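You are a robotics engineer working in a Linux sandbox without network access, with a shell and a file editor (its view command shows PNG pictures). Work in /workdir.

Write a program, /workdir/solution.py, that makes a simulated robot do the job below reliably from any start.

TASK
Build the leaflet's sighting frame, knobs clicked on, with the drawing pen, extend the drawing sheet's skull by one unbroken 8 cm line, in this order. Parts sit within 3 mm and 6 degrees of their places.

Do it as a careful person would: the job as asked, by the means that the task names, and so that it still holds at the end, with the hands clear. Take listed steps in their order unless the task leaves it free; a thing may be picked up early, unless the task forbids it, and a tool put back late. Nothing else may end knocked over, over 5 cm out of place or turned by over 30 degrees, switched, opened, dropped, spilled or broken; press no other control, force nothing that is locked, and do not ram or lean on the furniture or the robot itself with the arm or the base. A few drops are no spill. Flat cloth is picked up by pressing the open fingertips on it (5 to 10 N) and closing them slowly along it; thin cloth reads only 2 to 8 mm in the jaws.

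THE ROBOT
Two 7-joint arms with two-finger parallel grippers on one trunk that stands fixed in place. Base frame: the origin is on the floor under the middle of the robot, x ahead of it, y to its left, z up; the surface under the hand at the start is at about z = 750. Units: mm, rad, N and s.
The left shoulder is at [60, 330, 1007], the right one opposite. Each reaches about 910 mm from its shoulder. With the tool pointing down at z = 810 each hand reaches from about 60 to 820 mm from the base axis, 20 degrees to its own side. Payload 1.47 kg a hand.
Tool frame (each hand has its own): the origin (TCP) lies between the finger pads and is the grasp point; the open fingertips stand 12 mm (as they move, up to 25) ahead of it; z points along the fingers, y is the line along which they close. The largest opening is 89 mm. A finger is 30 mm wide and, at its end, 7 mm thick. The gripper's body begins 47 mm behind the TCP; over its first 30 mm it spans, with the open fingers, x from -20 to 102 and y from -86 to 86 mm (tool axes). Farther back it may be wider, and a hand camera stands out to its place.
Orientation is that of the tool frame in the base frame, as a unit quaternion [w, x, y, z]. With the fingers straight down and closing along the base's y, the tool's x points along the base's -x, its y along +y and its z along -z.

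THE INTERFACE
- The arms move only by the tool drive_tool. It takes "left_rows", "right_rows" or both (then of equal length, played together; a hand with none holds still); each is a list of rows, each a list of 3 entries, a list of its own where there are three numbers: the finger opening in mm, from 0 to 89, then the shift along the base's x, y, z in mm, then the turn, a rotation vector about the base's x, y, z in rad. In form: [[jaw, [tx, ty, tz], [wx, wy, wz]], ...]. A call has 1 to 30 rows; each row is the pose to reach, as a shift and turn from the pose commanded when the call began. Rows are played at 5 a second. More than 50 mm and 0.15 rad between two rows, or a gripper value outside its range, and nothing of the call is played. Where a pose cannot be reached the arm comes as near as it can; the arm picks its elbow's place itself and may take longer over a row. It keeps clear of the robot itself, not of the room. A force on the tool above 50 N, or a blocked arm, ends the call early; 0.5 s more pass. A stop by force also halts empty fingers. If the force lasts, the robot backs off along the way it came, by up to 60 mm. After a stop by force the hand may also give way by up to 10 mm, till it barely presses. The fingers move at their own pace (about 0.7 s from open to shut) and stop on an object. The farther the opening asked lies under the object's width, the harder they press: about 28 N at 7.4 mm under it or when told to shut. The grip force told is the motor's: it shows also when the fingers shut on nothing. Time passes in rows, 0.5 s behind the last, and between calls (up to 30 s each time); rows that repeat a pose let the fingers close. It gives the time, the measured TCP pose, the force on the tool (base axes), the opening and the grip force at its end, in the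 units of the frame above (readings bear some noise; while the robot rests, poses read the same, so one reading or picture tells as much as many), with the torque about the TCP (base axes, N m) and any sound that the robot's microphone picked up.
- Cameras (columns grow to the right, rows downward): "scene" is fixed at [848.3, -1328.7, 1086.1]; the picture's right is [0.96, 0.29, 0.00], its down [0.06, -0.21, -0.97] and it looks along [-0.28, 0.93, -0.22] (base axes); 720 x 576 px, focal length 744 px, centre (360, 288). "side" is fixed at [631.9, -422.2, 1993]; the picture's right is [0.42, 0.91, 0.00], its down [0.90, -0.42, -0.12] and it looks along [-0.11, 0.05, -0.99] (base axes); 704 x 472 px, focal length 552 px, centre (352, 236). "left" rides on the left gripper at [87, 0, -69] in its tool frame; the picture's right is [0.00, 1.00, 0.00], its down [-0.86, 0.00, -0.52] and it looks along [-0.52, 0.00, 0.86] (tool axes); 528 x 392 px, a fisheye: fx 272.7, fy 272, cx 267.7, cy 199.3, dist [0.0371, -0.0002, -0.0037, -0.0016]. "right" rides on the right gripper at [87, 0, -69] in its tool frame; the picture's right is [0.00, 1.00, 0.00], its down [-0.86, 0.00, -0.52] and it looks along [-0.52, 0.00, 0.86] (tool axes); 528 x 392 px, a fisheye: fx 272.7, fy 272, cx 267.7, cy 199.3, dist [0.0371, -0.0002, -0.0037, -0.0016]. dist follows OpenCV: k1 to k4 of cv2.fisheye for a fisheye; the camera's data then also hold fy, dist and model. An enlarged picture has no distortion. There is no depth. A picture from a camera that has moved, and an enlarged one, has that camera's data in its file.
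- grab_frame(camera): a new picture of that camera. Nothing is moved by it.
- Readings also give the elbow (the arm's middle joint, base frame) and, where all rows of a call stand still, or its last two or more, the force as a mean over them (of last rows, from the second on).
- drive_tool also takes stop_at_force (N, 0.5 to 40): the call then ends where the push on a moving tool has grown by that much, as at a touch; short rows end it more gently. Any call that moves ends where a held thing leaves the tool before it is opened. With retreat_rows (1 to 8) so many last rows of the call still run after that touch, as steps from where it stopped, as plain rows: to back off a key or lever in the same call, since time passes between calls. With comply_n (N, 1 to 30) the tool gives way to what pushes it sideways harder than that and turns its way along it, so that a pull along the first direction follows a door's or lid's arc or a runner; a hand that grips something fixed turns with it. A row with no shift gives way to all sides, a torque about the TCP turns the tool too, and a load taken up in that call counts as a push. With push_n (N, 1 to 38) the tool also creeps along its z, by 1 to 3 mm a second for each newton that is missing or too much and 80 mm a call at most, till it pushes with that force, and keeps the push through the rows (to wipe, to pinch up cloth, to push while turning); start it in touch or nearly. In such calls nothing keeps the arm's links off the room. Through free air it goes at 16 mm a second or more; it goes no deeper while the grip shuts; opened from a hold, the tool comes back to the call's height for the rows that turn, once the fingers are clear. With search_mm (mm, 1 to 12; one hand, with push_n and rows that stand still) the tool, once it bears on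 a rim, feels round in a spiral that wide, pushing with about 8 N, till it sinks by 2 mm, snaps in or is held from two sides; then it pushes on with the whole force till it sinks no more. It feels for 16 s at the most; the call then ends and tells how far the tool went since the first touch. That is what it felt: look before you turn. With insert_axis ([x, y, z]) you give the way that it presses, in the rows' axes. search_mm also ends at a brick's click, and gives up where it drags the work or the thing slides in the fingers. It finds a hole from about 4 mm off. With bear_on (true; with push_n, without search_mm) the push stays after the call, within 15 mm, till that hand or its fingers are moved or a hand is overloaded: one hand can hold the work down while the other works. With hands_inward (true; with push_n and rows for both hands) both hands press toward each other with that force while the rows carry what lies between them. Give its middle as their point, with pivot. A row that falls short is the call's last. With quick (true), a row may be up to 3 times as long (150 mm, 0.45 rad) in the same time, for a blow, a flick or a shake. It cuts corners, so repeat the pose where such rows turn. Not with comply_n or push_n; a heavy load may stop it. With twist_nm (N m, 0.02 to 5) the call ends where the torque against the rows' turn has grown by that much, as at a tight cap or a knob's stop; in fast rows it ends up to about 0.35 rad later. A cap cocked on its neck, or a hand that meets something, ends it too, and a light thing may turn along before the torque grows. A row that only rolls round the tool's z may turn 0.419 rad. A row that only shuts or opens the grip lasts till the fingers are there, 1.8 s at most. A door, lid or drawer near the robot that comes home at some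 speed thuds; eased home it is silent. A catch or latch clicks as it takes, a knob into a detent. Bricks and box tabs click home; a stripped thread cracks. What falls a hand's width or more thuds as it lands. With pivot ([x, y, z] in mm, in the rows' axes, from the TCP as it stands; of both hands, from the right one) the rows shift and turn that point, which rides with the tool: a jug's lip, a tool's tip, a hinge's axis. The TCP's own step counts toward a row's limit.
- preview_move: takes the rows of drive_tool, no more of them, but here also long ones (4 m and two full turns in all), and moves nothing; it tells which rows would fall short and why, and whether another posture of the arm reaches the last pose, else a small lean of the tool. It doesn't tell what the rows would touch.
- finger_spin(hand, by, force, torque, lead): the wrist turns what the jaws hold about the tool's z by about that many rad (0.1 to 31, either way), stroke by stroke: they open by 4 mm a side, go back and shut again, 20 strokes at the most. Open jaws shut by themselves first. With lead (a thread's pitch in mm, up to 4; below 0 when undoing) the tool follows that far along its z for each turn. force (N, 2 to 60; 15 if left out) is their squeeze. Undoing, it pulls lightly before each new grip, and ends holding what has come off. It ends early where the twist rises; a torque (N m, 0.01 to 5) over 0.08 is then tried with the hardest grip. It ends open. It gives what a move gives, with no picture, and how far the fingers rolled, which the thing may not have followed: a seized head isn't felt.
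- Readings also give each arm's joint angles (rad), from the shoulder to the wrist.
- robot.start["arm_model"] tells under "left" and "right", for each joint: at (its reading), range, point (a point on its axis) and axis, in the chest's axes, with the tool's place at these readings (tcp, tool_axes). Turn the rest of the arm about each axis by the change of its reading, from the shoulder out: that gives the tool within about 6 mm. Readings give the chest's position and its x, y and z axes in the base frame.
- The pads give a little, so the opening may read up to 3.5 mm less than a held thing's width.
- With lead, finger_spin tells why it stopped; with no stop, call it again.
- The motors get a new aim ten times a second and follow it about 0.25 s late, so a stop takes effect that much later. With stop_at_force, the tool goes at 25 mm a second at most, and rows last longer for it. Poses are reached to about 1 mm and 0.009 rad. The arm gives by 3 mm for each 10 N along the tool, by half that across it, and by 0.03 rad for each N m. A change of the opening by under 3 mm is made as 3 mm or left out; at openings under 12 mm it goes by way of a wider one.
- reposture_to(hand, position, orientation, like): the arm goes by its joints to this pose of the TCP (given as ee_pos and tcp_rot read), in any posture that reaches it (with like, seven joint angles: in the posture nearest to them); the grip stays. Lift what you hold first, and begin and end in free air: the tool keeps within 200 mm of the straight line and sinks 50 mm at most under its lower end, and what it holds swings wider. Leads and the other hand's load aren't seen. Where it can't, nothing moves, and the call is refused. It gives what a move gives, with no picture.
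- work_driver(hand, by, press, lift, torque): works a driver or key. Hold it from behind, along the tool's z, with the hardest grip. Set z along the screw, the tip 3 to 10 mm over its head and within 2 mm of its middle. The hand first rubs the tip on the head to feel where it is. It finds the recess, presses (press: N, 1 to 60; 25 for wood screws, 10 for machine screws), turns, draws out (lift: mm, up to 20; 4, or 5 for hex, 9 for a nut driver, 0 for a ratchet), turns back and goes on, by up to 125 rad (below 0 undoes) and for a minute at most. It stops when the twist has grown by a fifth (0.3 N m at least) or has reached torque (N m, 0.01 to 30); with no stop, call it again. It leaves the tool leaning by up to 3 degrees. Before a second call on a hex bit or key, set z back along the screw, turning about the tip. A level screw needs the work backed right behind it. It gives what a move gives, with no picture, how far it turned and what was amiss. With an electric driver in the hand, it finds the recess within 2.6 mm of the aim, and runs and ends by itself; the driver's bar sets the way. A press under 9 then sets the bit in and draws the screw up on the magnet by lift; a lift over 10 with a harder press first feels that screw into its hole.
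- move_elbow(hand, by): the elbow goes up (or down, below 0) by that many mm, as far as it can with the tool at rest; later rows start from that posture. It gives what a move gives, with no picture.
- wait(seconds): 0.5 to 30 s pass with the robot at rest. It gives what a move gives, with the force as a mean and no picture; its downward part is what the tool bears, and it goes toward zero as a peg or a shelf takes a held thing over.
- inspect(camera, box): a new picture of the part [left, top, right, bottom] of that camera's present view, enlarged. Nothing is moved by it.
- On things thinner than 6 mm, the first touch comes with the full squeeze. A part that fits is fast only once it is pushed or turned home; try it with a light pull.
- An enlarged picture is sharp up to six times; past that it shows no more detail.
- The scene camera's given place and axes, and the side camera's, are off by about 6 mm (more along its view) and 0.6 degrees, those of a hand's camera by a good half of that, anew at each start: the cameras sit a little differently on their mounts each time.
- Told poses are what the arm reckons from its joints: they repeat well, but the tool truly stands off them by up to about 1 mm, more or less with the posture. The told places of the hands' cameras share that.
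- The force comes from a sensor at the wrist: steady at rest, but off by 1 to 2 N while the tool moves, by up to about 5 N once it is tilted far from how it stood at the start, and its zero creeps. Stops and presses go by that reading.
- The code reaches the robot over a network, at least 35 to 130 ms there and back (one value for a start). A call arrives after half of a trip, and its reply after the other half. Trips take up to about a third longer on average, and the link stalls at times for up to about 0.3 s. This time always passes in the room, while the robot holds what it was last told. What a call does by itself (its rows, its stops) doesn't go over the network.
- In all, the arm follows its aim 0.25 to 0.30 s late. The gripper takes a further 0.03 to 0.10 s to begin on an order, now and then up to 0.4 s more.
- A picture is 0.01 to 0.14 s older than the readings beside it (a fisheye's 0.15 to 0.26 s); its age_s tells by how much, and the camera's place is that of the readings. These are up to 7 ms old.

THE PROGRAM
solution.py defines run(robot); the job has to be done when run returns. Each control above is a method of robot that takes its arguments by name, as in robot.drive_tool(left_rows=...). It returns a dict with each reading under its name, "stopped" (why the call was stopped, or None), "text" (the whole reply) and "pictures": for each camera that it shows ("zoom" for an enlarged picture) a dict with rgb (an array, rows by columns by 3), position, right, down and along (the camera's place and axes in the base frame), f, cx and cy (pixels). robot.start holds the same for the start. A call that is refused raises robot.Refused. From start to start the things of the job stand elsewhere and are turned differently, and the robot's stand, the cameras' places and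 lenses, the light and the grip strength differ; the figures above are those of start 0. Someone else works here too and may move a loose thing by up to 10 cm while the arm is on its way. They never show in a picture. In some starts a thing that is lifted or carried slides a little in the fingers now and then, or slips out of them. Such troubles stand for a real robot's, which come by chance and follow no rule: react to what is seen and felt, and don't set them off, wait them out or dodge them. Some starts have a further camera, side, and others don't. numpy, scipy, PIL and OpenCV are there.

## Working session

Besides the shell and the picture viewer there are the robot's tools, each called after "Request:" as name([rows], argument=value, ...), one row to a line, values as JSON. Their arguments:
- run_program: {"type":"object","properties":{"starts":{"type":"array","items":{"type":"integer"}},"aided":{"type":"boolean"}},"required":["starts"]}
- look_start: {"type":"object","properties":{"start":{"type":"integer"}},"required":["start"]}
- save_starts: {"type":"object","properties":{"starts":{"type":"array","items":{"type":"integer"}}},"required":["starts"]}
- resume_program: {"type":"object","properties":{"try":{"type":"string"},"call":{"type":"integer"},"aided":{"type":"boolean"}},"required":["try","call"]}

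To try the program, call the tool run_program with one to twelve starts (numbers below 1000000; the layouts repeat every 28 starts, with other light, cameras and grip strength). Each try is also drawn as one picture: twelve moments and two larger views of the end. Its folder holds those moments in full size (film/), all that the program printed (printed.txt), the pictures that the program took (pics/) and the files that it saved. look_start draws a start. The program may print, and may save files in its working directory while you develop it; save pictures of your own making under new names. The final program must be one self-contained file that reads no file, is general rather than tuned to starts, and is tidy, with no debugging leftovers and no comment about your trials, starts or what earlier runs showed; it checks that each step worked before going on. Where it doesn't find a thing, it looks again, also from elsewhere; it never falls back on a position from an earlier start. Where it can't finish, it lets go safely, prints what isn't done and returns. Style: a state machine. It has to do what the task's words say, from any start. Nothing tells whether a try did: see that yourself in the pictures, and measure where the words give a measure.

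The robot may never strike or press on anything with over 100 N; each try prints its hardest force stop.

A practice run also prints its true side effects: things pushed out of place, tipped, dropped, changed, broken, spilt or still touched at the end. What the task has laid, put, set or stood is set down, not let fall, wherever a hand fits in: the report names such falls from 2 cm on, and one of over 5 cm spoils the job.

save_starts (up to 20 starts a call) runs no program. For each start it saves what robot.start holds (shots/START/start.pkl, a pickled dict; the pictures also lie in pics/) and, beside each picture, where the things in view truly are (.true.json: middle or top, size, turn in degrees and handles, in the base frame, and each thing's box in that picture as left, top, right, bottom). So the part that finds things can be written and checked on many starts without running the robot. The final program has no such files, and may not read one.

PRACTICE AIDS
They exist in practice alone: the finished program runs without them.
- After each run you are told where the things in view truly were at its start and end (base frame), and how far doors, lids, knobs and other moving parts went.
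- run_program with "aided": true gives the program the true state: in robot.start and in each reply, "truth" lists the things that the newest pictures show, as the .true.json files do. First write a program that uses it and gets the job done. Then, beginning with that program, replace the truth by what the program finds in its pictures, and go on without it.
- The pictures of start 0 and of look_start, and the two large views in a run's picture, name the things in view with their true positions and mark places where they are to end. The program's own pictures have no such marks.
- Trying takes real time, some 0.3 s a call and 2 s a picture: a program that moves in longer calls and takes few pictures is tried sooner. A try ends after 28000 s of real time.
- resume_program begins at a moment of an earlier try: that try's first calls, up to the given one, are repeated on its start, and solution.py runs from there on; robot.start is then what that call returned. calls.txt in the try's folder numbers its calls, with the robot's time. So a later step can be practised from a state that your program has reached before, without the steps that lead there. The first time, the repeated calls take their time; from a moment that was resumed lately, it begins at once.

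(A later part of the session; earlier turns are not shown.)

```bash
cd /workdir && cat src/c_fit.py src/d_parts.py src/e_search.py
```

```text
# ---------------------------------------------------------------------------- pictures

def camera_pose(picture):
    T = np.eye(4)
    axes = np.column_stack([picture['right'], picture['down'], picture['along']])
    T[:3, :3] = Rotation.from_matrix(axes).as_matrix()
    T[:3, 3] = picture['position']
    return T


class Shot:
    """A picture with the pose of its camera, and of the hand and jaws that it rides on."""

    def __init__(self, picture, camera, tool, opening):
        self.picture, self.camera, self.tool, self.opening = picture, camera, tool, opening
        self.rgb = np.asarray(picture['rgb'], np.float32)
        self.size = np.array(self.rgb.shape[1::-1])
        self.eye = camera[:3, 3]

    def project(self, points):
        lens = self.picture
        d = (np.asarray(points, float) - self.eye) @ self.camera[:3, :3]
        if lens.get('model') == 'fisheye':
            radius = np.maximum(norm(d[..., :2]), 1e-9)
            angle = np.arctan2(radius, d[..., 2])
            scale = angle * np.polyval([*lens['dist'][::-1], 1], angle ** 2) / radius
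        else:
            scale = 1 / np.maximum(d[..., 2], 1e-3)
        focal = [lens['f'], lens.get('fy', lens['f'])]
        return d[..., :2] * scale[..., None] * focal + [lens['cx'] - 0.5, lens['cy'] - 0.5]

    def inside(self, pixels, margin=2):
        return np.all((pixels >= margin) & (pixels <= self.size - 1 - margin), axis=-1)

    def sample(self, pixels, image=None):
        grid = pixels.reshape(-1, pixels.shape[-2], 2).astype(np.float32)
        found = cv2.remap(self.rgb if image is None else image, grid[..., 0], grid[..., 1],
                          cv2.INTER_LINEAR, borderMode=cv2.BORDER_REPLICATE)
        return found.reshape(*pixels.shape[:-1], -1)

    def sees_pixels(self, pixels):
        """Which pixels are in the picture and show something other than the hand."""
        mask = np.ones(self.rgb.shape[:2], np.float32)
        for low, high in finger_blocks(self.opening).boxes:
            corners = np.stack(np.meshgrid(*np.linspace(low, high, 4).T), -1).reshape(-1, 3)
            outline = np.clip(self.project(apply(self.tool, corners)), -9999, 9999).astype(np.int32)
            cv2.fillConvexPoly(mask, cv2.convexHull(outline), 0)
        return self.inside(pixels) & (self.sample(pixels, mask)[..., 0] > 0.99)

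    def sees(self, points, others=()):
        """Which points are in the picture and hidden neither by the hand nor by `others`."""
        seen = self.inside(self.project(points))
        for T, shape in [(self.tool, finger_blocks(self.opening)), *others]:
            back = inverse(T)
            seen &= ~shape.hides(apply(back, points), apply(back, self.eye))
        return seen


# ---------------------------------------------------------------------------- edge fitting

class EdgeProfiles:
    """Brightness steps across a shape's expected edges, in a set of pictures."""

    SMOOTH = 1.0         # px
    WEAKEST = 1.6        # grey levels per px

    def __init__(self, views, T, frame, spread, others):
        rows = [self._locate(shot, shape, T, frame, others) for shot, shape in views]
        self.count = sum(len(row[0]) for row in rows)
        self.in_view = np.mean([row[4] for row in rows])
        if self.count < 8:
            return
        self.slope = np.vstack([row[3] for row in rows])
        self.half = int(np.clip(3 * np.percentile(norm(self.slope * spread), 90), 8, 130))
        steps = np.vstack([self._steps(shot, *row[:3]) for (shot, _), row in zip(views, rows)
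                           if len(row[0])])
        self._find_peaks(steps)

    @staticmethod
    def _locate(shot, shape, T, frame, others):
        """Pixels, normals, polarity and pose derivative of the edge points in view, and their share."""
        points, along, dark = shape.edges(apply(inverse(T), shot.eye))
        points, along, dark = apply(T, points), along @ T[:3, :3].T, dark @ T[:3, :3].T
        pixels = shot.project(points)
        tangent = shot.project(points + 0.05 * along) - pixels
        scale = shot.picture['f'] / norm(points - shot.eye)
        seen = shot.inside(pixels, 6) if shape.on_hand else shot.sees(points, others)
        keep = seen & (norm(tangent) > 0.01 * scale)
        points, pixels, dark = points[keep], pixels[keep], dark[keep]
        normal = unit(tangent[keep]) @ [[0, 1], [-1, 0]]

        def across(step):
            return np.sum((shot.project(points + 0.01 * step) - pixels) * normal, axis=1) * 100

        axes = frame[:3, :3].T
        slope = [across(axis) for axis in axes]
        slope += [100 * across(np.cross(axis, points - frame[:3, 3]) / 100) for axis in axes]
        return pixels, normal, np.sign(across(dark)), np.column_stack(slope), seen.mean()

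    def _steps(self, shot, pixels, normal, polarity):
        offsets = np.arange(-self.half, self.half + 1)
        line = pixels[:, None] + normal[:, None] * offsets[:, None]
        tangent = (normal @ [[0, -1], [1, 0]])[:, None]
        image = cv2.GaussianBlur(shot.rgb, (0, 0), 0.7)
        colours = np.mean([shot.sample(line + k * tangent, image) for k in (-3, -1.5, 0, 1.5, 3)], 0)
        change = gaussian_filter1d(colours, self.SMOOTH, axis=1, order=1)
        steps = norm(change) / np.sqrt(3)
        steps[change.sum(2) * polarity[:, None] > 0] = 0
        return steps * shot.inside(line)

    def _find_peaks(self, steps):
        """For every place on every profile: where the nearest step is, and how clear."""
        left, mid, right = steps[:, :-2], steps[:, 1:-1], steps[:, 2:]
        rival = cv2.dilate(steps.astype(np.float32), np.ones((1, 9)))[:, 1:-1]
        peak = (mid > left) & (mid >= right) & (mid > self.WEAKEST) & (mid > 0.5 * rival)
        index = np.arange(mid.shape[1])
        exact = index + 0.5 * (left - right) / np.minimum(left - 2 * mid + right, -1e-6)
        before = np.maximum.accumulate(np.where(peak, index, -999), axis=1)
        after = np.minimum.accumulate(np.where(peak, index, 999)[:, ::-1], axis=1)[:, ::-1]
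        nearest = np.where(index - before < after - index, before, after)
        none = np.abs(nearest) == 999
        nearest[none] = 0
        self.offset = np.take_along_axis(exact, nearest, 1) - (self.half - 1)
        height = np.take_along_axis(mid, nearest, 1)
        self.clarity = np.where(none, 0, height / (height + 2.0))

    def match(self, moves, width):
        """Target offsets and their weights, for each of several trial moves of the shape."""
        expected = moves @ self.slope.T
        column = np.clip(np.rint(expected).astype(int) + self.half - 1, 0, 2 * self.half - 2)
        row = np.arange(self.count)
        target = self.offset[row, column]
        return target, self.clarity[row, column] * np.exp(-0.5 * ((target - expected) / width) ** 2)

    def solve(self, spread, prior, so_far):
        """The best move within `spread`, and its support from 0 to 1."""
        def merit(moves, width):
            support = self.match(moves, width)[1].mean(1)
            return support - 0.004 * np.sum(((moves + so_far) / prior) ** 2, axis=1)

        moves = np.random.default_rng(0).normal(size=(2500, 6)) * spread * 1.2
        moves[0] = 0
        width = max(2.0, self.half / 16)
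        moves = moves[np.r_[0, np.argsort(-merit(moves, width))[:40]]]
        trust = min(1.0, 60 / self.count)
        for width in np.geomspace(1.5 * width, 1.2, 12):
            target, weight = self.match(moves, width)
            weight *= trust * 2 / width ** 2
            system = np.einsum('mn,ni,nj->mij', weight, self.slope, self.slope, optimize=True)
            system += np.diag(prior ** -2.0)
            pull = (weight * target) @ self.slope - so_far / prior ** 2
            moves = np.linalg.solve(system, pull[..., None])[..., 0]
        best = np.argmax(merit(moves, 1.5))
        support = self.match(moves[best:best + 1], 1.5)[1].mean()
        return moves[best], support


@dataclass
class Fit:
    pose: np.ndarray
    support: float
    in_view: float

    @property
    def evidence(self):
        """The support, discounted where much of the shape is hidden."""
        return self.support * min(1.0, self.in_view / 0.7)


def fit_shape(views, guess, prior, frame=None, others=()):
    """Fit a shape's pose to pictures of it.

    `views` lists (shot, shape).  `prior` is how far the guess may be off along and about the axes
    of `frame` (the guess's own by default).  `others` lists (pose, shape) of things in the way.
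    """
    frame = guess if frame is None else frame
    prior = np.maximum(np.asarray(prior, float), 1e-5)
    total, found = np.zeros(6), Fit(guess, 0.0, 0.0)
    for share in (1.0, 0.25, 0.05):
        profiles = EdgeProfiles(views, found.pose, frame, prior * share, others)
        if profiles.count < 8:
            return Fit(guess, 0.0, 0.0)
        move, support = profiles.solve(prior * share, prior, total)
        total += move
        found = Fit(frame @ pose(move[:3], move[3:]) @ inverse(frame) @ found.pose, support, profiles.in_view)
    return found


# ---------------------------------------------------------------------------- the kit
# Each thing's frame has its origin in the middle of its underside.

TABLE_Z = 750.0
SHEET_Z = TABLE_Z + 0.3
POST_X, POST_Y, ROD_Y = 80.0, 48.0, -52.0


def plate_shape(half_x, half_y, height):
    return Shape().box((-half_x, -half_y, 0), (half_x, half_y, height), spacing=4)


def base_shape():
    shape = plate_shape(99.8, 74.8, 22)
    corners = 9.4 * np.array([(1, 1, 0), (-1, 1, 0), (-1, -1, 0), (1, -1, 0)])
    for x in (-POST_X, POST_X):
        middle = np.array([x, POST_Y, 22])
        for a, b in zip(corners, np.roll(corners, 1, axis=0)):
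            shape.line(middle + a, middle + b, [UP], dark=-unit(a + b), spacing=1.2)
    return shape.hole((0, ROD_Y, 22), 5.3)


def leaflet_shape():
    shape = Shape()
    for x in (-210, 210):
        shape.line((x, -96, 2), (x, 96, 2), spacing=5).line((x, -96, 2), (x, 38, 265), spacing=5)
    return shape.line((-210, -96, 2), (210, -96, 2), spacing=8).line((-210, 38, 265), (210, 38, 265), spacing=8)


def post_shape():
    """Two flanges with a groove between them on either side, flared at the top, and a pin."""
    shape = Shape().box((-9, -9, 0), (9, 9, 142.4), axes=(2,), spacing=4)
    for sx, sy in ((1, 1), (1, -1), (-1, 1), (-1, -1)):
        front, side = (sx, 0, 0), (0, sy, 0)
        for a, b, faces, spacing in (((9, 9, 0), (9, 2.4, 0), [front], 0.7), ((9, 9, 0), (0, 9, 0), [side], 0.9),
                                     ((9, 2.4, 0), (9, 2.4, 130), [front], 8),
                                     ((9, 9, 142.4), (0, 9, 142.4), [UP], 1.2),
                                     ((9, 3.8, 142.4), (0, 3.8, 142.4), [UP], 1.2),
                                     ((9, 9, 142.4), (9, 3.8, 142.4), [UP], 1)):
            shape.line(np.multiply(a, (sx, sy, 1)), np.multiply(b, (sx, sy, 1)), faces, spacing=spacing)
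    return shape.turned((4, 143), (4, 159.8), (2.2, 163.7), (0, 163.7))


def bottom_rail_shape():
    shape = Shape().box((-69.7, -6.9, 0.3), (69.7, 6.9, 19.2), spacing=3)
    return shape.box((-75, -2, 1.3), (-70, 2, 18.7), spacing=1).box((70, -2, 1.3), (75, 2, 18.7), spacing=1)


def pane_shape():
    """A clear plate with a grid of dark bars in it."""
    shape = Shape().box((-75, -2, 0), (75, 2, 104), spacing=6)
    shape.boxes = []
    for x in np.arange(-65, 66, 26):
        shape.dark_bar((x - 0.5, -2.1, 0), (x + 0.5, 2.1, 104), 2, 8)
        shape.dark_bar((x - 0.5, -2.1, 103.9), (x + 0.5, 2.1, 104), 1, 0.8)
    for z in np.arange(13, 92, 26):
        shape.dark_bar((-70, -2.1, z - 0.5), (70, 2.1, z + 0.5), 0, 8)
    return shape


def top_rail_shape():
    shape = Shape().box((-94.8, -9.9, 0), (94.8, 9.9, 10), spacing=3)
    return shape.hole((-POST_X, 0, 10), 4.75).hole((POST_X, 0, 10), 4.75)


def knob_shape():
    return Shape().turned((0, 0), (7, 0), (7.4, 2.5), (8.2, 5), (9.7, 8), (10, 11), (9.6, 14), (8.7, 16.5),
                          (6.2, 18.8), (3, 19.8), (0, 20))


def rod_shape():
    return Shape().turned((0, 0), (3.6, 0), (5, 1.6), (5, 71.4), (3.6, 73), (0, 73))


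def sleeve_shape():
    return Shape().turned((0, 0), (8.9, 0), (8.9, 39.3), (8.2, 40), (0, 40)).hole((0, 0, 40), 5.9)


def peep_shape():
    shape = Shape().turned((0, 0), (8.8, 0), (8.8, 15.2), (5.5, 19))
    out = circle(60)[:, [0, 2, 1]]
    out = out[out[:, 2] > -0.8]
    for side in (-1, 1):
        shape._mark((0, 1.7 * side, 33.5) + 14.9 * out, np.cross((0, 1, 0), out), [(0, side, 0), out])
    return shape.block((-10, -2, 22), (10, 2, 44)).block((-14, -2, 28), (14, 2, 38))


def pen_shape():
    """The pen as if it stood on its tip, with the cap on its back end."""
    return Shape().turned((0, 0), (0.5, 0), (1.6, 5), (2.6, 7), (4.2, 17), (5, 29.5), (5.8, 30), (5.8, 101),
                          (6.3, 101.3), (6.3, 144), (4, 146.5), (0, 146.5))


@dataclass(eq=False)
class Thing:
    name: str
    shape: Shape
    solids: list
    pose: np.ndarray = None


@dataclass(eq=False)
class Part(Thing):
    width: float = 0.0              # between the jaws while it stands
    grips: list = ()                # tool poses in its frame while it stands, the best first
    turns: int = 2                  # in how many turns about z it looks the same
    rests: list = ()                # the poses in which it can lie on the plane z = 0
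    holds: list = ()                # where on its long axis it can be taken while it lies
    slot: tuple = ()                # where it comes on the board
    seat: tuple = ()                # where it goes on the base
    entry: float = 0.0              # how far over its seat it first meets the frame
    mates: list = ()                # the parts that guide it there
    fall: float = 0.0               # how far over its seat the hand has to let go
    peek: float = 0.0               # how far to its side the hand goes to see it
    tint: tuple = None              # for parts that may stand beside the board
    last_seen: np.ndarray = None    # where to look first while its pose is unknown
    done: bool = False

    @property
    def height(self):
        return max(box[2, 3] + box[2, 2] for box in self.solids)

    @property
    def middle(self):
        return UP * self.height / 2

    @property
    def size(self):
        """How far it reaches from its middle."""
        return max(norm(np.abs(box[:3, 3] - self.middle) + np.diag(box)[:3]) for box in self.solids)


ROUND = 16
STANDING = np.eye(4)


def lying(height, slope=0.0, spin=0.0):
    """A part on its side: its foot at that height, its z axis rising by `slope`."""
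    return pose(UP * height, (0, np.pi / 2 - slope, 0)) @ pose(turn=UP * spin)


def grips_at(z, yaws=(0.0,), pitches=(0.0, 0.25, -0.25, 0.45), x=0.0):
    return [hand_down((x, 0, z), yaw, pitch) for pitch in pitches for yaw in yaws]


def knob_grips():
    """The bulb sits just behind the fingertips; in tight places, near a corner of the pads."""
    ways = ((0, 0, 8), (0, 8, 8), (0, -8, 8), (0.3, -8, 6.3), (-0.3, 8, 6.3), (0.55, -10, 6.3), (-0.55, 10, 6.3))
    return [hand_down((0, 0, 11), 0.0, pitch) @ pose((-aside, 0, behind - fingertip(20)))
            for pitch, aside, behind in ways]


def kit():
    """The frame's parts in the leaflet's order."""
    posts = [Part('post', post_shape(), [upright(9, 9, 142), upright(4, 4, 164)], width=18,
                  grips=grips_at(125, (0.0, np.pi / 2)), rests=[STANDING, lying(9), lying(9, 0, np.pi / 2)],
                  holds=[(0, 0, 100), (0, 0, 70), (0, 0, 130)], slot=(x, 80, 4),
                  seat=(side * POST_X, POST_Y, 4), entry=18) for x, side in ((130, -1), (55, 1))]
    bottom_rail = Part('bottom rail', bottom_rail_shape(), [upright(75, 7, 19.5)], width=14,
                       grips=[hand_down((-42, 0, 36), 0.0, 0.27)], rests=[STANDING, pose(UP * 7, (np.pi / 2, 0, 0))],
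                       holds=[(0, 0, 10), (40, 0, 10), (-40, 0, 10)], slot=(-90, -55, 18),
                       seat=(0, POST_Y, 22), entry=146, mates=posts, fall=10)
    pane = Part('grid pane', pane_shape(), [upright(75, 2, 104)], width=4, grips=grips_at(102, x=15), peek=50,
                rests=[pose(UP * 2, (np.pi / 2, 0, 0))], slot=(-85, 80, 4), seat=(0, POST_Y, 42), entry=126,
                mates=posts)
    top_rail = Part('top rail', top_rail_shape(), [upright(95, 10, 10)], width=20,
                    grips=[*grips_at(24), hand_down((0, 0, 26.5))], rests=[STANDING, pose(UP * 10, (np.pi / 2, 0, 0))],
                    holds=[(0, 0, 5), (40, 0, 5), (-40, 0, 5)], slot=(-80, 10, 25), seat=(0, POST_Y, 146),
                    entry=22, mates=posts)
    knobs = [Part('knob', knob_shape(), [upright(10, 10, 20)], width=20, grips=knob_grips(), turns=ROUND,
                  rests=[STANDING, lying(7, 0.27)], holds=[(0, 0, 11)], slot=(x, -60, 18),
                  seat=(post.seat[0], POST_Y, 156), entry=12, mates=[post], tint=(-0.7, 1.7, -1.0))
             for x, post in zip((80, 140), posts)]
    rod = Part('sight rod', rod_shape(), [upright(5, 5, 73)], width=10, grips=grips_at(70), turns=ROUND,
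               rests=[STANDING, lying(5)], holds=[(0, 0, 52), (0, 0, 36)], slot=(70, 15, 4),
               seat=(0, ROD_Y, 4), entry=18)
    sleeve = Part('sight sleeve', sleeve_shape(), [upright(9, 9, 40)], width=18, grips=grips_at(42),
                  turns=ROUND, rests=[STANDING, lying(9)], holds=[(0, 0, 28), (0, 0, 20)], slot=(135, 15, 18),
                  seat=(0, ROD_Y, 22), entry=55, mates=[rod], tint=(1.0, -1.7, 0.7))
    peep = Part('peep sight', peep_shape(), [upright(9, 9, 19), upright(15, 2, 48)], width=4,
                grips=grips_at(50), rests=[STANDING, lying(9, -0.15, np.pi / 2)], holds=[(0, 0, 8)],
                slot=(20, -75, 18), seat=(0, ROD_Y, 62), entry=15, mates=[rod])
    return [*posts, bottom_rail, pane, top_rail, *knobs, rod, sleeve, peep]


def drawing_pen():
    return Part('drawing pen', pen_shape(), [upright(6, 6, 146)], turns=ROUND, rests=[lying(6)],
                holds=[(0, 0, 62)])


# ---------------------------------------------------------------------------- coarse search

class TopView:
    """A picture laid out on level planes round a point of the table."""

    DIRECTIONS = 12

    def __init__(self, shot, centre, reach, cell):
        self.shot, self.cell = shot, cell
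        self.half = int(reach / cell) + 1
        steps = np.arange(-self.half, self.half + 1) * cell
        self.grid = np.stack(np.meshgrid(centre[0] + steps, centre[1] + steps), -1)
        self.cache = {}

    def colours(self, z):
        """The colours on the plane at height z, and where it is in view."""
        points = np.dstack([self.grid, np.full(self.grid.shape[:2], z)])
        pixels = self.shot.project(points)
        return self.shot.sample(pixels), self.shot.sees_pixels(pixels)

    def contrast(self, z):
        """For each direction: how clearly the colour changes that way and not at right angles."""
        if z not in self.cache:
            colours, seen = self.colours(z)
            logs = cv2.GaussianBlur(np.log(colours + 10), (0, 0), 1.2)
            dx, dy = (np.gradient(logs, axis=k) for k in (1, 0))
            angles = np.arange(self.DIRECTIONS) * np.pi / self.DIRECTIONS
            change = np.array([norm(dx * np.cos(a) + dy * np.sin(a)) for a in angles], np.float32)
            change = np.maximum(change - np.roll(change, self.DIRECTIONS // 2, axis=0), 0)
            self.cache[z] = np.where(seen, change / (change + 0.05), np.float32(0.2))
        return self.cache[z]


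def search_outline(shot, shape, around, reach, yaws, cell=2.5, count=4):
    """The poses, within `reach` of the pose `around` and turned by `yaws`, that best show a shape."""
    size = max(norm(np.concatenate(shape.marks)[:, 0]))
    view = TopView(shot, around[:2, 3], reach + 1.3 * size + 4 * cell, cell)
    n = int(reach / cell)
    best, best_yaw = np.zeros((2 * n + 1, 2 * n + 1)), np.zeros((2 * n + 1, 2 * n + 1))
    for yaw in yaws:
        T = shifted(pose(turn=UP * yaw) @ shifted(around, -around[:3, 3]), around[:3, 3])
        points, along, _ = shape.edges(apply(inverse(T), shot.eye))
        pick = slice(None, None, max(1, len(points) // 70))
        points, along = apply(T, points[pick]), along[pick] @ T[:3, :3].T
        ray, levels = points - shot.eye, np.round(points[:, 2] / 4) * 4
        spots = points + ray * ((levels - points[:, 2]) / ray[:, 2])[:, None]
        across = np.cross(along, ray)
        turns = np.rint(np.arctan2(across[:, 1], across[:, 0]) / np.pi * view.DIRECTIONS).astype(int)
        corners = np.rint((spots - T[:3, 3])[:, :2] / cell).astype(int) + view.half - n
        score = sum(view.contrast(z)[k % view.DIRECTIONS, j:j + 2 * n + 1, i:i + 2 * n + 1]
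                    for z, k, (i, j) in zip(levels, turns, corners)) / len(points)
        best_yaw[score > best] = yaw
        best = np.maximum(best, score)
    peaks = np.argwhere(best == cv2.dilate(best, np.ones((9, 9))))
    peaks = peaks[np.argsort(-best[tuple(peaks.T)])[:count]]
    return [shifted(pose(turn=UP * best_yaw[j, i]) @ shifted(around, -around[:3, 3]),
                    around[:3, 3] + [(i - n) * cell, (j - n) * cell, 0]) for j, i in peaks]


def search_colour(shot, tint, size, around, reach, count=4):
    """Points near `around`, at its height, where a spot under `size` wide stands out in a tint.

    `tint` weighs the logarithms of red, green and blue.
    """
    view = TopView(shot, around, reach, 1.5)
    colours, seen = view.colours(around[2])
    spot = cv2.GaussianBlur(np.log(colours + 10) @ np.float32(tint), (0, 0), 2.5)
    r = int(size / 2 / view.cell)
    spot = seen * (spot - cv2.dilate(spot, cv2.circle(np.zeros((2 * r + 1,) * 2, np.uint8), (r, r), r, 1)))
    peaks = np.argwhere((spot == cv2.dilate(spot, np.ones((r, r)))) & (spot > 0.18))
    peaks = peaks[np.argsort(-spot[tuple(peaks.T)])[:count]]
    return [np.r_[view.grid[j, i], around[2]] for j, i in peaks]


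class InkView(TopView):
    """A top view of the drawing sheet: where there is paper, and how dark the lines on it are."""

    def __init__(self, shot, centre, reach, others):
        super().__init__(shot, centre, reach, 0.5)
        colours, seen = self.colours(SHEET_Z)
        coarse = np.dstack([self.grid, np.full(seen.shape, SHEET_Z)])[::4, ::4]
        free = cv2.resize(shot.sees(coarse, others).astype(np.uint8), seen.shape, interpolation=cv2.INTER_NEAREST)
        blank = cv2.morphologyEx(cv2.GaussianBlur(colours, (0, 0), 1.5), cv2.MORPH_CLOSE, disc(6))
        grey = blank.mean(2)
        paper = (blank[..., 0] < 1.4 * blank[..., 2]) & (grey > 0.4 * np.percentile(grey, 95))
        self.paper = cv2.erode((paper & seen).astype(np.uint8) & free, disc(10), borderValue=0) > 0
        self.ink = self.paper * (1 - cv2.GaussianBlur(colours.mean(2), (0, 0), 1.0) / np.maximum(grey, 1))

    def sketch(self):
        """The points of the largest drawing in view."""
        lines = (self.ink > 0.07).astype(np.uint8)
        labels = cv2.connectedComponents(cv2.dilate(lines, disc(5)))[1] * lines
        sizes = np.bincount(labels[labels > 0], minlength=2)
        return self.grid[labels == max(1, sizes.argmax())]


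def disc(radius):
    return cv2.getStructuringElement(cv2.MORPH_ELLIPSE, (2 * radius + 1,) * 2)
```

```bash
cd /workdir && cat src/f_arm.py src/g_bench.py
```

```text
# ---------------------------------------------------------------------------- arms

class ArmModel:
    """Kinematics of one arm, for postures with the elbow up and the third joint at zero."""

    FREE = [0, 1, 3, 4, 5, 6]
    STRAIGHT_ELBOW = 0.4

    def __init__(self, start, side):
        told = start['arm_model'][side]
        chest = np.eye(4)
        chest[:3, :3], chest[:3, 3] = np.transpose(start['chest axes']), start['chest position']
        self.rest, self.limits = np.array(told['at']), np.array(told['range'])
        self.points = apply(chest, told['point'])
        self.axes = unit(np.array(told['axis']) @ chest[:3, :3].T)
        turn = Rotation.from_matrix(np.transpose(told['tool_axes'])).as_rotvec()
        self.tool = chest @ pose(told['tcp'], turn)

    def forward(self, joints):
        """The tool's pose, and a point on each joint's axis with its direction."""
        turns = Rotation.from_rotvec(self.axes * (joints - self.rest)[:, None]).as_matrix()
        T, step, points, axes = np.eye(4), np.eye(4), [], []
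        for turn, point, axis in zip(turns, self.points, self.axes):
            points.append(apply(T, point))
            axes.append(T[:3, :3] @ axis)
            step[:3, :3], step[:3, 3] = turn, point - turn @ point
            T = T @ step
        return T @ self.tool, np.array(points), np.array(axes)

    def solve(self, T):
        """Joint angles for a tool pose, or None where it is out of reach."""
        out = T[:3, 3] - self.points[0]
        joints = np.array([self.axes[0, 2] * np.arctan2(out[1], out[0]), 0.2, 0, 1.6, 0, 1.3, 0])
        now, _, axes = self.forward(joints)
        joints[6] = turn_between(now, T) @ axes[6]
        for _ in range(25):
            now, points, axes = self.forward(joints)
            miss = np.r_[(T[:3, 3] - now[:3, 3]) / 300, turn_between(now, T)]
            if np.abs(miss).max() < 1e-3:
                joints[6] = wrap(joints[6])
                return joints if self.margin(joints) > 0 else None
            slope = np.vstack([np.cross(axes, now[:3, 3] - points).T / 300, axes.T])[:, self.FREE]
            step = np.linalg.solve(slope.T @ slope + 1e-3 * np.eye(6), slope.T @ miss)
            joints[self.FREE] += step * min(1.0, 0.5 / np.abs(step).max())
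        return None

    def solids(self, joints, opening):
        """The hand, wrist and forearm in a posture."""
        T, points, _ = self.forward(joints)
        return [*T @ hand_solids(opening), beam(points[3], points[4], 55, 60), beam(points[4], points[6], 55, 60)]

    def margin(self, joints):
        """How far, in rad, a posture is from joint limits and from a straight elbow or wrist."""
        return min((joints - self.limits[:, 0]).min(), (self.limits[:, 1] - joints).min(),
                   joints[3] - self.STRAIGHT_ELBOW - 0.2, joints[5] - 0.1)


class Arm:
    """One arm with its gripper and hand camera."""

    def __init__(self, robot, side):
        self.robot, self.side = robot, side
        self.model = ArmModel(robot.start, side)
        self.reply = robot.start
        self.aim = self.tool
        self.jaw = self.opening
        self.lens = robot.start['pictures'][side]
        self.told_mount = inverse(self.model.tool) @ camera_pose(self.lens)
        self.mount = self.told_mount
        self.settled = True
        self.sounds = ''
        self.part = None            # what the jaws hold
        self.held = None            # its pose in the tool frame

    def _read(self, name):
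        return np.array(self.reply[f'{self.side}_{name}'], float)

    @property
    def tool(self):
        w, x, y, z = self._read('tcp_rot')
        return pose(self._read('ee_pos'), Rotation.from_quat([x, y, z, w]).as_rotvec())

    @property
    def joints(self):
        return self._read('joint angles')

    @property
    def force(self):
        return self._read('contact_force')

    @property
    def opening(self):
        return float(self._read('gripper_width'))

    @property
    def shoulder(self):
        return self.model.points[0]

    def load(self):
        """The solids that the hand carries, in the tool frame."""
        return [self.held @ box for box in self.part.solids] if self.part else []

    def screens(self):
        """What the held part hides from the camera."""
        return [(self.tool @ self.held, self.part.shape)] if self.part else []

    def _call(self, control, aim, **arguments):
        """Run a control; returns why it was stopped, or None."""
        self.reply = getattr(self.robot, control)(**arguments)
        self.settled = False
        self.sounds += self.reply.get('heard') or ''
        stopped = self.reply['stopped']
        self.aim = self.tool if stopped or aim is None else aim
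        if self.part and self.opening < 1.5:
            raise Trouble(f'the {self.part.name} slipped out of the fingers')
        return stopped

    def follow(self, poses, **options):
        """Drive through the poses, one to a row."""
        rows = [[float(self.jaw), (T[:3, 3] - self.aim[:3, 3]).tolist(),
                 turn_between(self.aim, T).tolist()] for T in poses]
        aim = None if 'push_n' in options or 'comply_n' in options else poses[-1]
        return self._call('drive_tool', aim, **{f'{self.side}_rows': rows}, **options)

    def move(self, T, step=30.0, **options):
        """Go straight to a pose, at `step` mm to a row or as near to that as one call allows."""
        shift, turn = T[:3, 3] - self.aim[:3, 3], turn_between(self.aim, T)
        n = int(np.clip(np.ceil(max(norm(shift) / step, norm(turn) / 0.1)), 1, 30))
        start = self.aim
        return self.follow([pose(start[:3, 3] + shift * k / n, turn * k / n) @ shifted(start, -start[:3, 3])
                            for k in range(1, n + 1)], **options)

    def go(self, T):
        """Like move, but with no call where the hand is there already."""
        return self.move(T) if norm((T - self.aim)[:3, 3]) > 1 else None

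    def swing(self, start, end):
        """Follow the tool's way from one posture to another, in legs that each end in its posture."""
        postures = np.linspace(start, end, 200)
        poses = [self.model.forward(joints)[0] for joints in postures]
        rows = np.cumsum([max(norm((b - a)[:3, 3]) / 36, norm(turn_between(a, b)) / 0.11)
                          for a, b in zip(poses, poses[1:])])
        marks = 1 + np.flatnonzero(np.diff(rows.astype(int), append=-1))
        for leg in np.array_split(marks, 1 + len(marks) // 10):
            stopped = self.follow([poses[k] for k in leg]) or self.reposture(postures[leg[-1]])
            if stopped:
                return stopped
        return None

    def reposture(self, joints):
        """Bring the elbow back to where the posture has it, with the tool in its place."""
        if np.abs(self.joints - joints).max() < 0.15:
            return None
        x, y, z, w = Rotation.from_matrix(self.aim[:3, :3]).as_quat().tolist()
        try:
            return self._call('reposture_to', self.aim, hand=self.side, position=self.aim[:3, 3].tolist(),
                              orientation=[w, x, y, z], like=joints.tolist())
        except self.robot.Refused:
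            return None

    def set_jaw(self, opening):
        self.jaw = opening
        return self.follow([self.aim] * 2)

    def rest(self):
        """Let the arm come to rest; the force is then read as a mean."""
        return self._call('wait', self.aim, seconds=0.5)

    def _shot(self, picture):
        tool = camera_pose(picture) @ inverse(self.told_mount)
        return Shot(picture, tool @ self.mount, tool, self.opening)

    def _settle(self):
        if not self.settled:
            time.sleep(0.35)
            self.settled = True

    def look(self):
        self._settle()
        return self._shot(self.robot.grab_frame(camera=self.side)['pictures'][self.side])

    def zoom(self, points, margin=10.0):
        """An enlarged picture of these points with `margin` mm round them; None if out of view."""
        view = Shot(self.lens, self.tool @ self.mount, self.tool, self.opening)
        points = np.atleast_2d(points)
        pixels = view.project(points)
        spare = (margin * self.lens['f'] / norm(points - view.eye))[:, None]
        low = np.maximum((pixels - spare).min(0), 0)
        high = np.minimum((pixels + spare).max(0), view.size)
        if np.any(high - low < 4):
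            return None
        half = np.minimum(max(44, (high - low).max() / 2), view.size / 2)
        middle = np.clip((low + high) / 2, half, view.size - half)
        self._settle()
        box = np.rint(np.r_[middle - half, middle + half]).astype(int).tolist()
        return self._shot(self.robot.inspect(camera=self.side, box=box)['pictures']['zoom'])

    def calibrate(self):
        """Find how the camera sits on the hand from its view of the open fingers."""
        outline, views = finger_outline(self.opening), []
        for side in (-1, 1):
            finger = [(x, side * (self.opening / 2 + 3), z) for x, z in ((16, 11), (-15, -18))]
            shot = self.zoom(apply(self.tool, finger), 8)
            views.append((Shot(shot.picture, self.told_mount, np.eye(4), shot.opening), outline))
        found = fit_shape(views, np.eye(4), [5, 5, 5, 0.012, 0.012, 0.012], frame=self.told_mount)
        if found.support < 0.7:
            return False
        self.mount = inverse(found.pose) @ self.told_mount
        return True


# ---------------------------------------------------------------------------- the bench

class Bench:
    """Where everything on the table is believed to be."""

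    def __init__(self):
        self.table = Thing('table', None, [upright(1500, 1500, 30)], flat(0, 0, TABLE_Z - 30))
        self.shoulders = Thing('shoulders', None, [flat(60, y, 0) @ upright(70, 70, 330) for y in (-330, 330)],
                               flat(0, 0, TABLE_Z))
        self.board = Thing('board', plate_shape(180, 115, 18), [upright(180, 115, 18)])
        self.base = Thing('base', base_shape(), [upright(100, 75, 22)])
        self.leaflet = Thing('leaflet', leaflet_shape(), [
            upright(210, 97, 3), beam((0, -96, 0), (0, 40, 268), 16, 212), solid((-160, -40, 0), (160, 97, 200))])
        self.pen = drawing_pen()
        self.parts = [*kit(), self.pen]

    def things(self, *but):
        return [thing for thing in (self.table, self.shoulders, self.board, self.base, self.leaflet, *self.parts)
                if thing.pose is not None and thing not in but]

    def obstacles(self, *but):
        return np.array([thing.pose @ box for thing in self.things(*but) for box in thing.solids])

    def screens(self, *but):
        """The things that may hide something from a camera."""
        return [(thing.pose, thing.shape) for thing in self.things(*but) if thing.shape]

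    def covers(self, plate, point):
        return np.all(np.abs(apply(inverse(plate.pose), point)[:2]) < np.diag(plate.solids[0])[:2])

    def level(self, point):
        """The height of the table, board or base at a point."""
        return TABLE_Z + max([0, *(2 * plate.solids[0][2, 2] for plate in (self.board, self.base)
                                   if self.covers(plate, point))])

    def move(self, plate, T):
        """Note where a large thing is, together with the parts that are on it."""
        for part in self.parts:
            if part.pose is not None and plate.pose is not None and self.covers(plate, part.pose[:3, 3]):
                part.pose = T @ inverse(plate.pose) @ part.pose
        plate.pose = T

    def seat(self, part):
        return self.base.pose @ pose(part.seat)

    def free_spots(self, part):
        """Points of the bare table with room round them, the roomiest and nearest first."""
        reach = part.size
        others = self.obstacles(part, self.table)
        spots = [np.array([x, y, TABLE_Z]) for x in range(290, 531, 40) for y in range(-420, 501, 40)]
        rooms = [gaps(pose(spot) @ upright(reach, reach, 150), others).min() for spot in spots]
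        ranked = sorted((norm(spot - part.pose[:3, 3]) - 8 * room, k)
                        for k, (spot, room) in enumerate(zip(spots, rooms)) if room > 15)
        found = []
        for _, k in ranked:
            if all(norm(spots[k] - other) > 100 for other in found):
                found.append(spots[k])
        return found[:5]


def corners(thing, T=None):
    signs = np.stack(np.meshgrid(*[(-1, 1)] * 3), -1).reshape(-1, 3)
    return np.concatenate([apply((thing.pose if T is None else T) @ box, signs) for box in thing.solids])


def pivot(part, T):
    """A level frame in the middle of a part that is in the pose T."""
    return pose(apply(T, part.middle))


def is_near(part, T, distance):
    """Whether a part is in the pose T, give or take its symmetry, `distance` and 5 degrees."""
    apart = inverse(T) @ part.pose
    twist = 0 if part.turns == ROUND else wrap(yaw_of(apart), 2 * np.pi / part.turns)
    offset = (apply(apart, part.middle) - part.middle) * (1, 1, 0.75)
    return norm(offset) < distance and max(lean_of(apart), abs(twist)) < np.radians(5)


def hidden_share(part, T, slant, others):
    """How much of a part in the pose T other things hide from a slanted view."""
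    points = corners(part, T)
    eye = points.mean(0) + 280 * unit(UP + slant)
    return np.mean([shape.hides(apply(inverse(P), points), apply(inverse(P), eye)) for P, shape in others])


SEARCH_REACH = 150.0


def guess_poses(shot, part, spot, bench):
    """The poses round a spot of the table in which a picture is most likely to show a part."""
    guesses = [bench.board.pose @ pose(part.slot), bench.seat(part)] if part.slot else []
    for rest in part.rests:
        upright_and_round = part.turns == ROUND and rest is STANDING
        yaws = np.arange(0, 2 * np.pi, 7 if upright_and_round else min(0.3, 5 / part.size))
        for T in search_outline(shot, part.shape, pose(spot + 9 * UP) @ rest, SEARCH_REACH, yaws, 1.5):
            ray = apply(T, part.middle) - shot.eye
            guesses.append(shifted(T, ray / ray[2] * (bench.level(apply(T, part.middle)) - TABLE_Z - 9)))
    taken = [apply(other.pose, other.middle) for other in bench.parts if other.pose is not None]
    fits = [fit_shape([(shot, part.shape)], T, ON_A_TOP, pivot(part, T), bench.screens()) for T in guesses
            if all(norm(apply(T, part.middle) - point) > 12 for point in taken)]
    return [fit.pose for fit in sorted(fits, key=lambda fit: -fit.evidence)[:3] if fit.evidence > 0.25]


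def square(centre, half):
    return centre + half * np.array([(1, 1, 0), (1, -1, 0), (-1, 1, 0), (-1, -1, 0)])


def best_fit(shots, shape, guesses, prior, others=()):
    fits = [fit_shape([(shot, shape) for shot in shots], T, prior, others=others) for T in guesses]
    return max(fits, key=lambda fit: fit.support)
```

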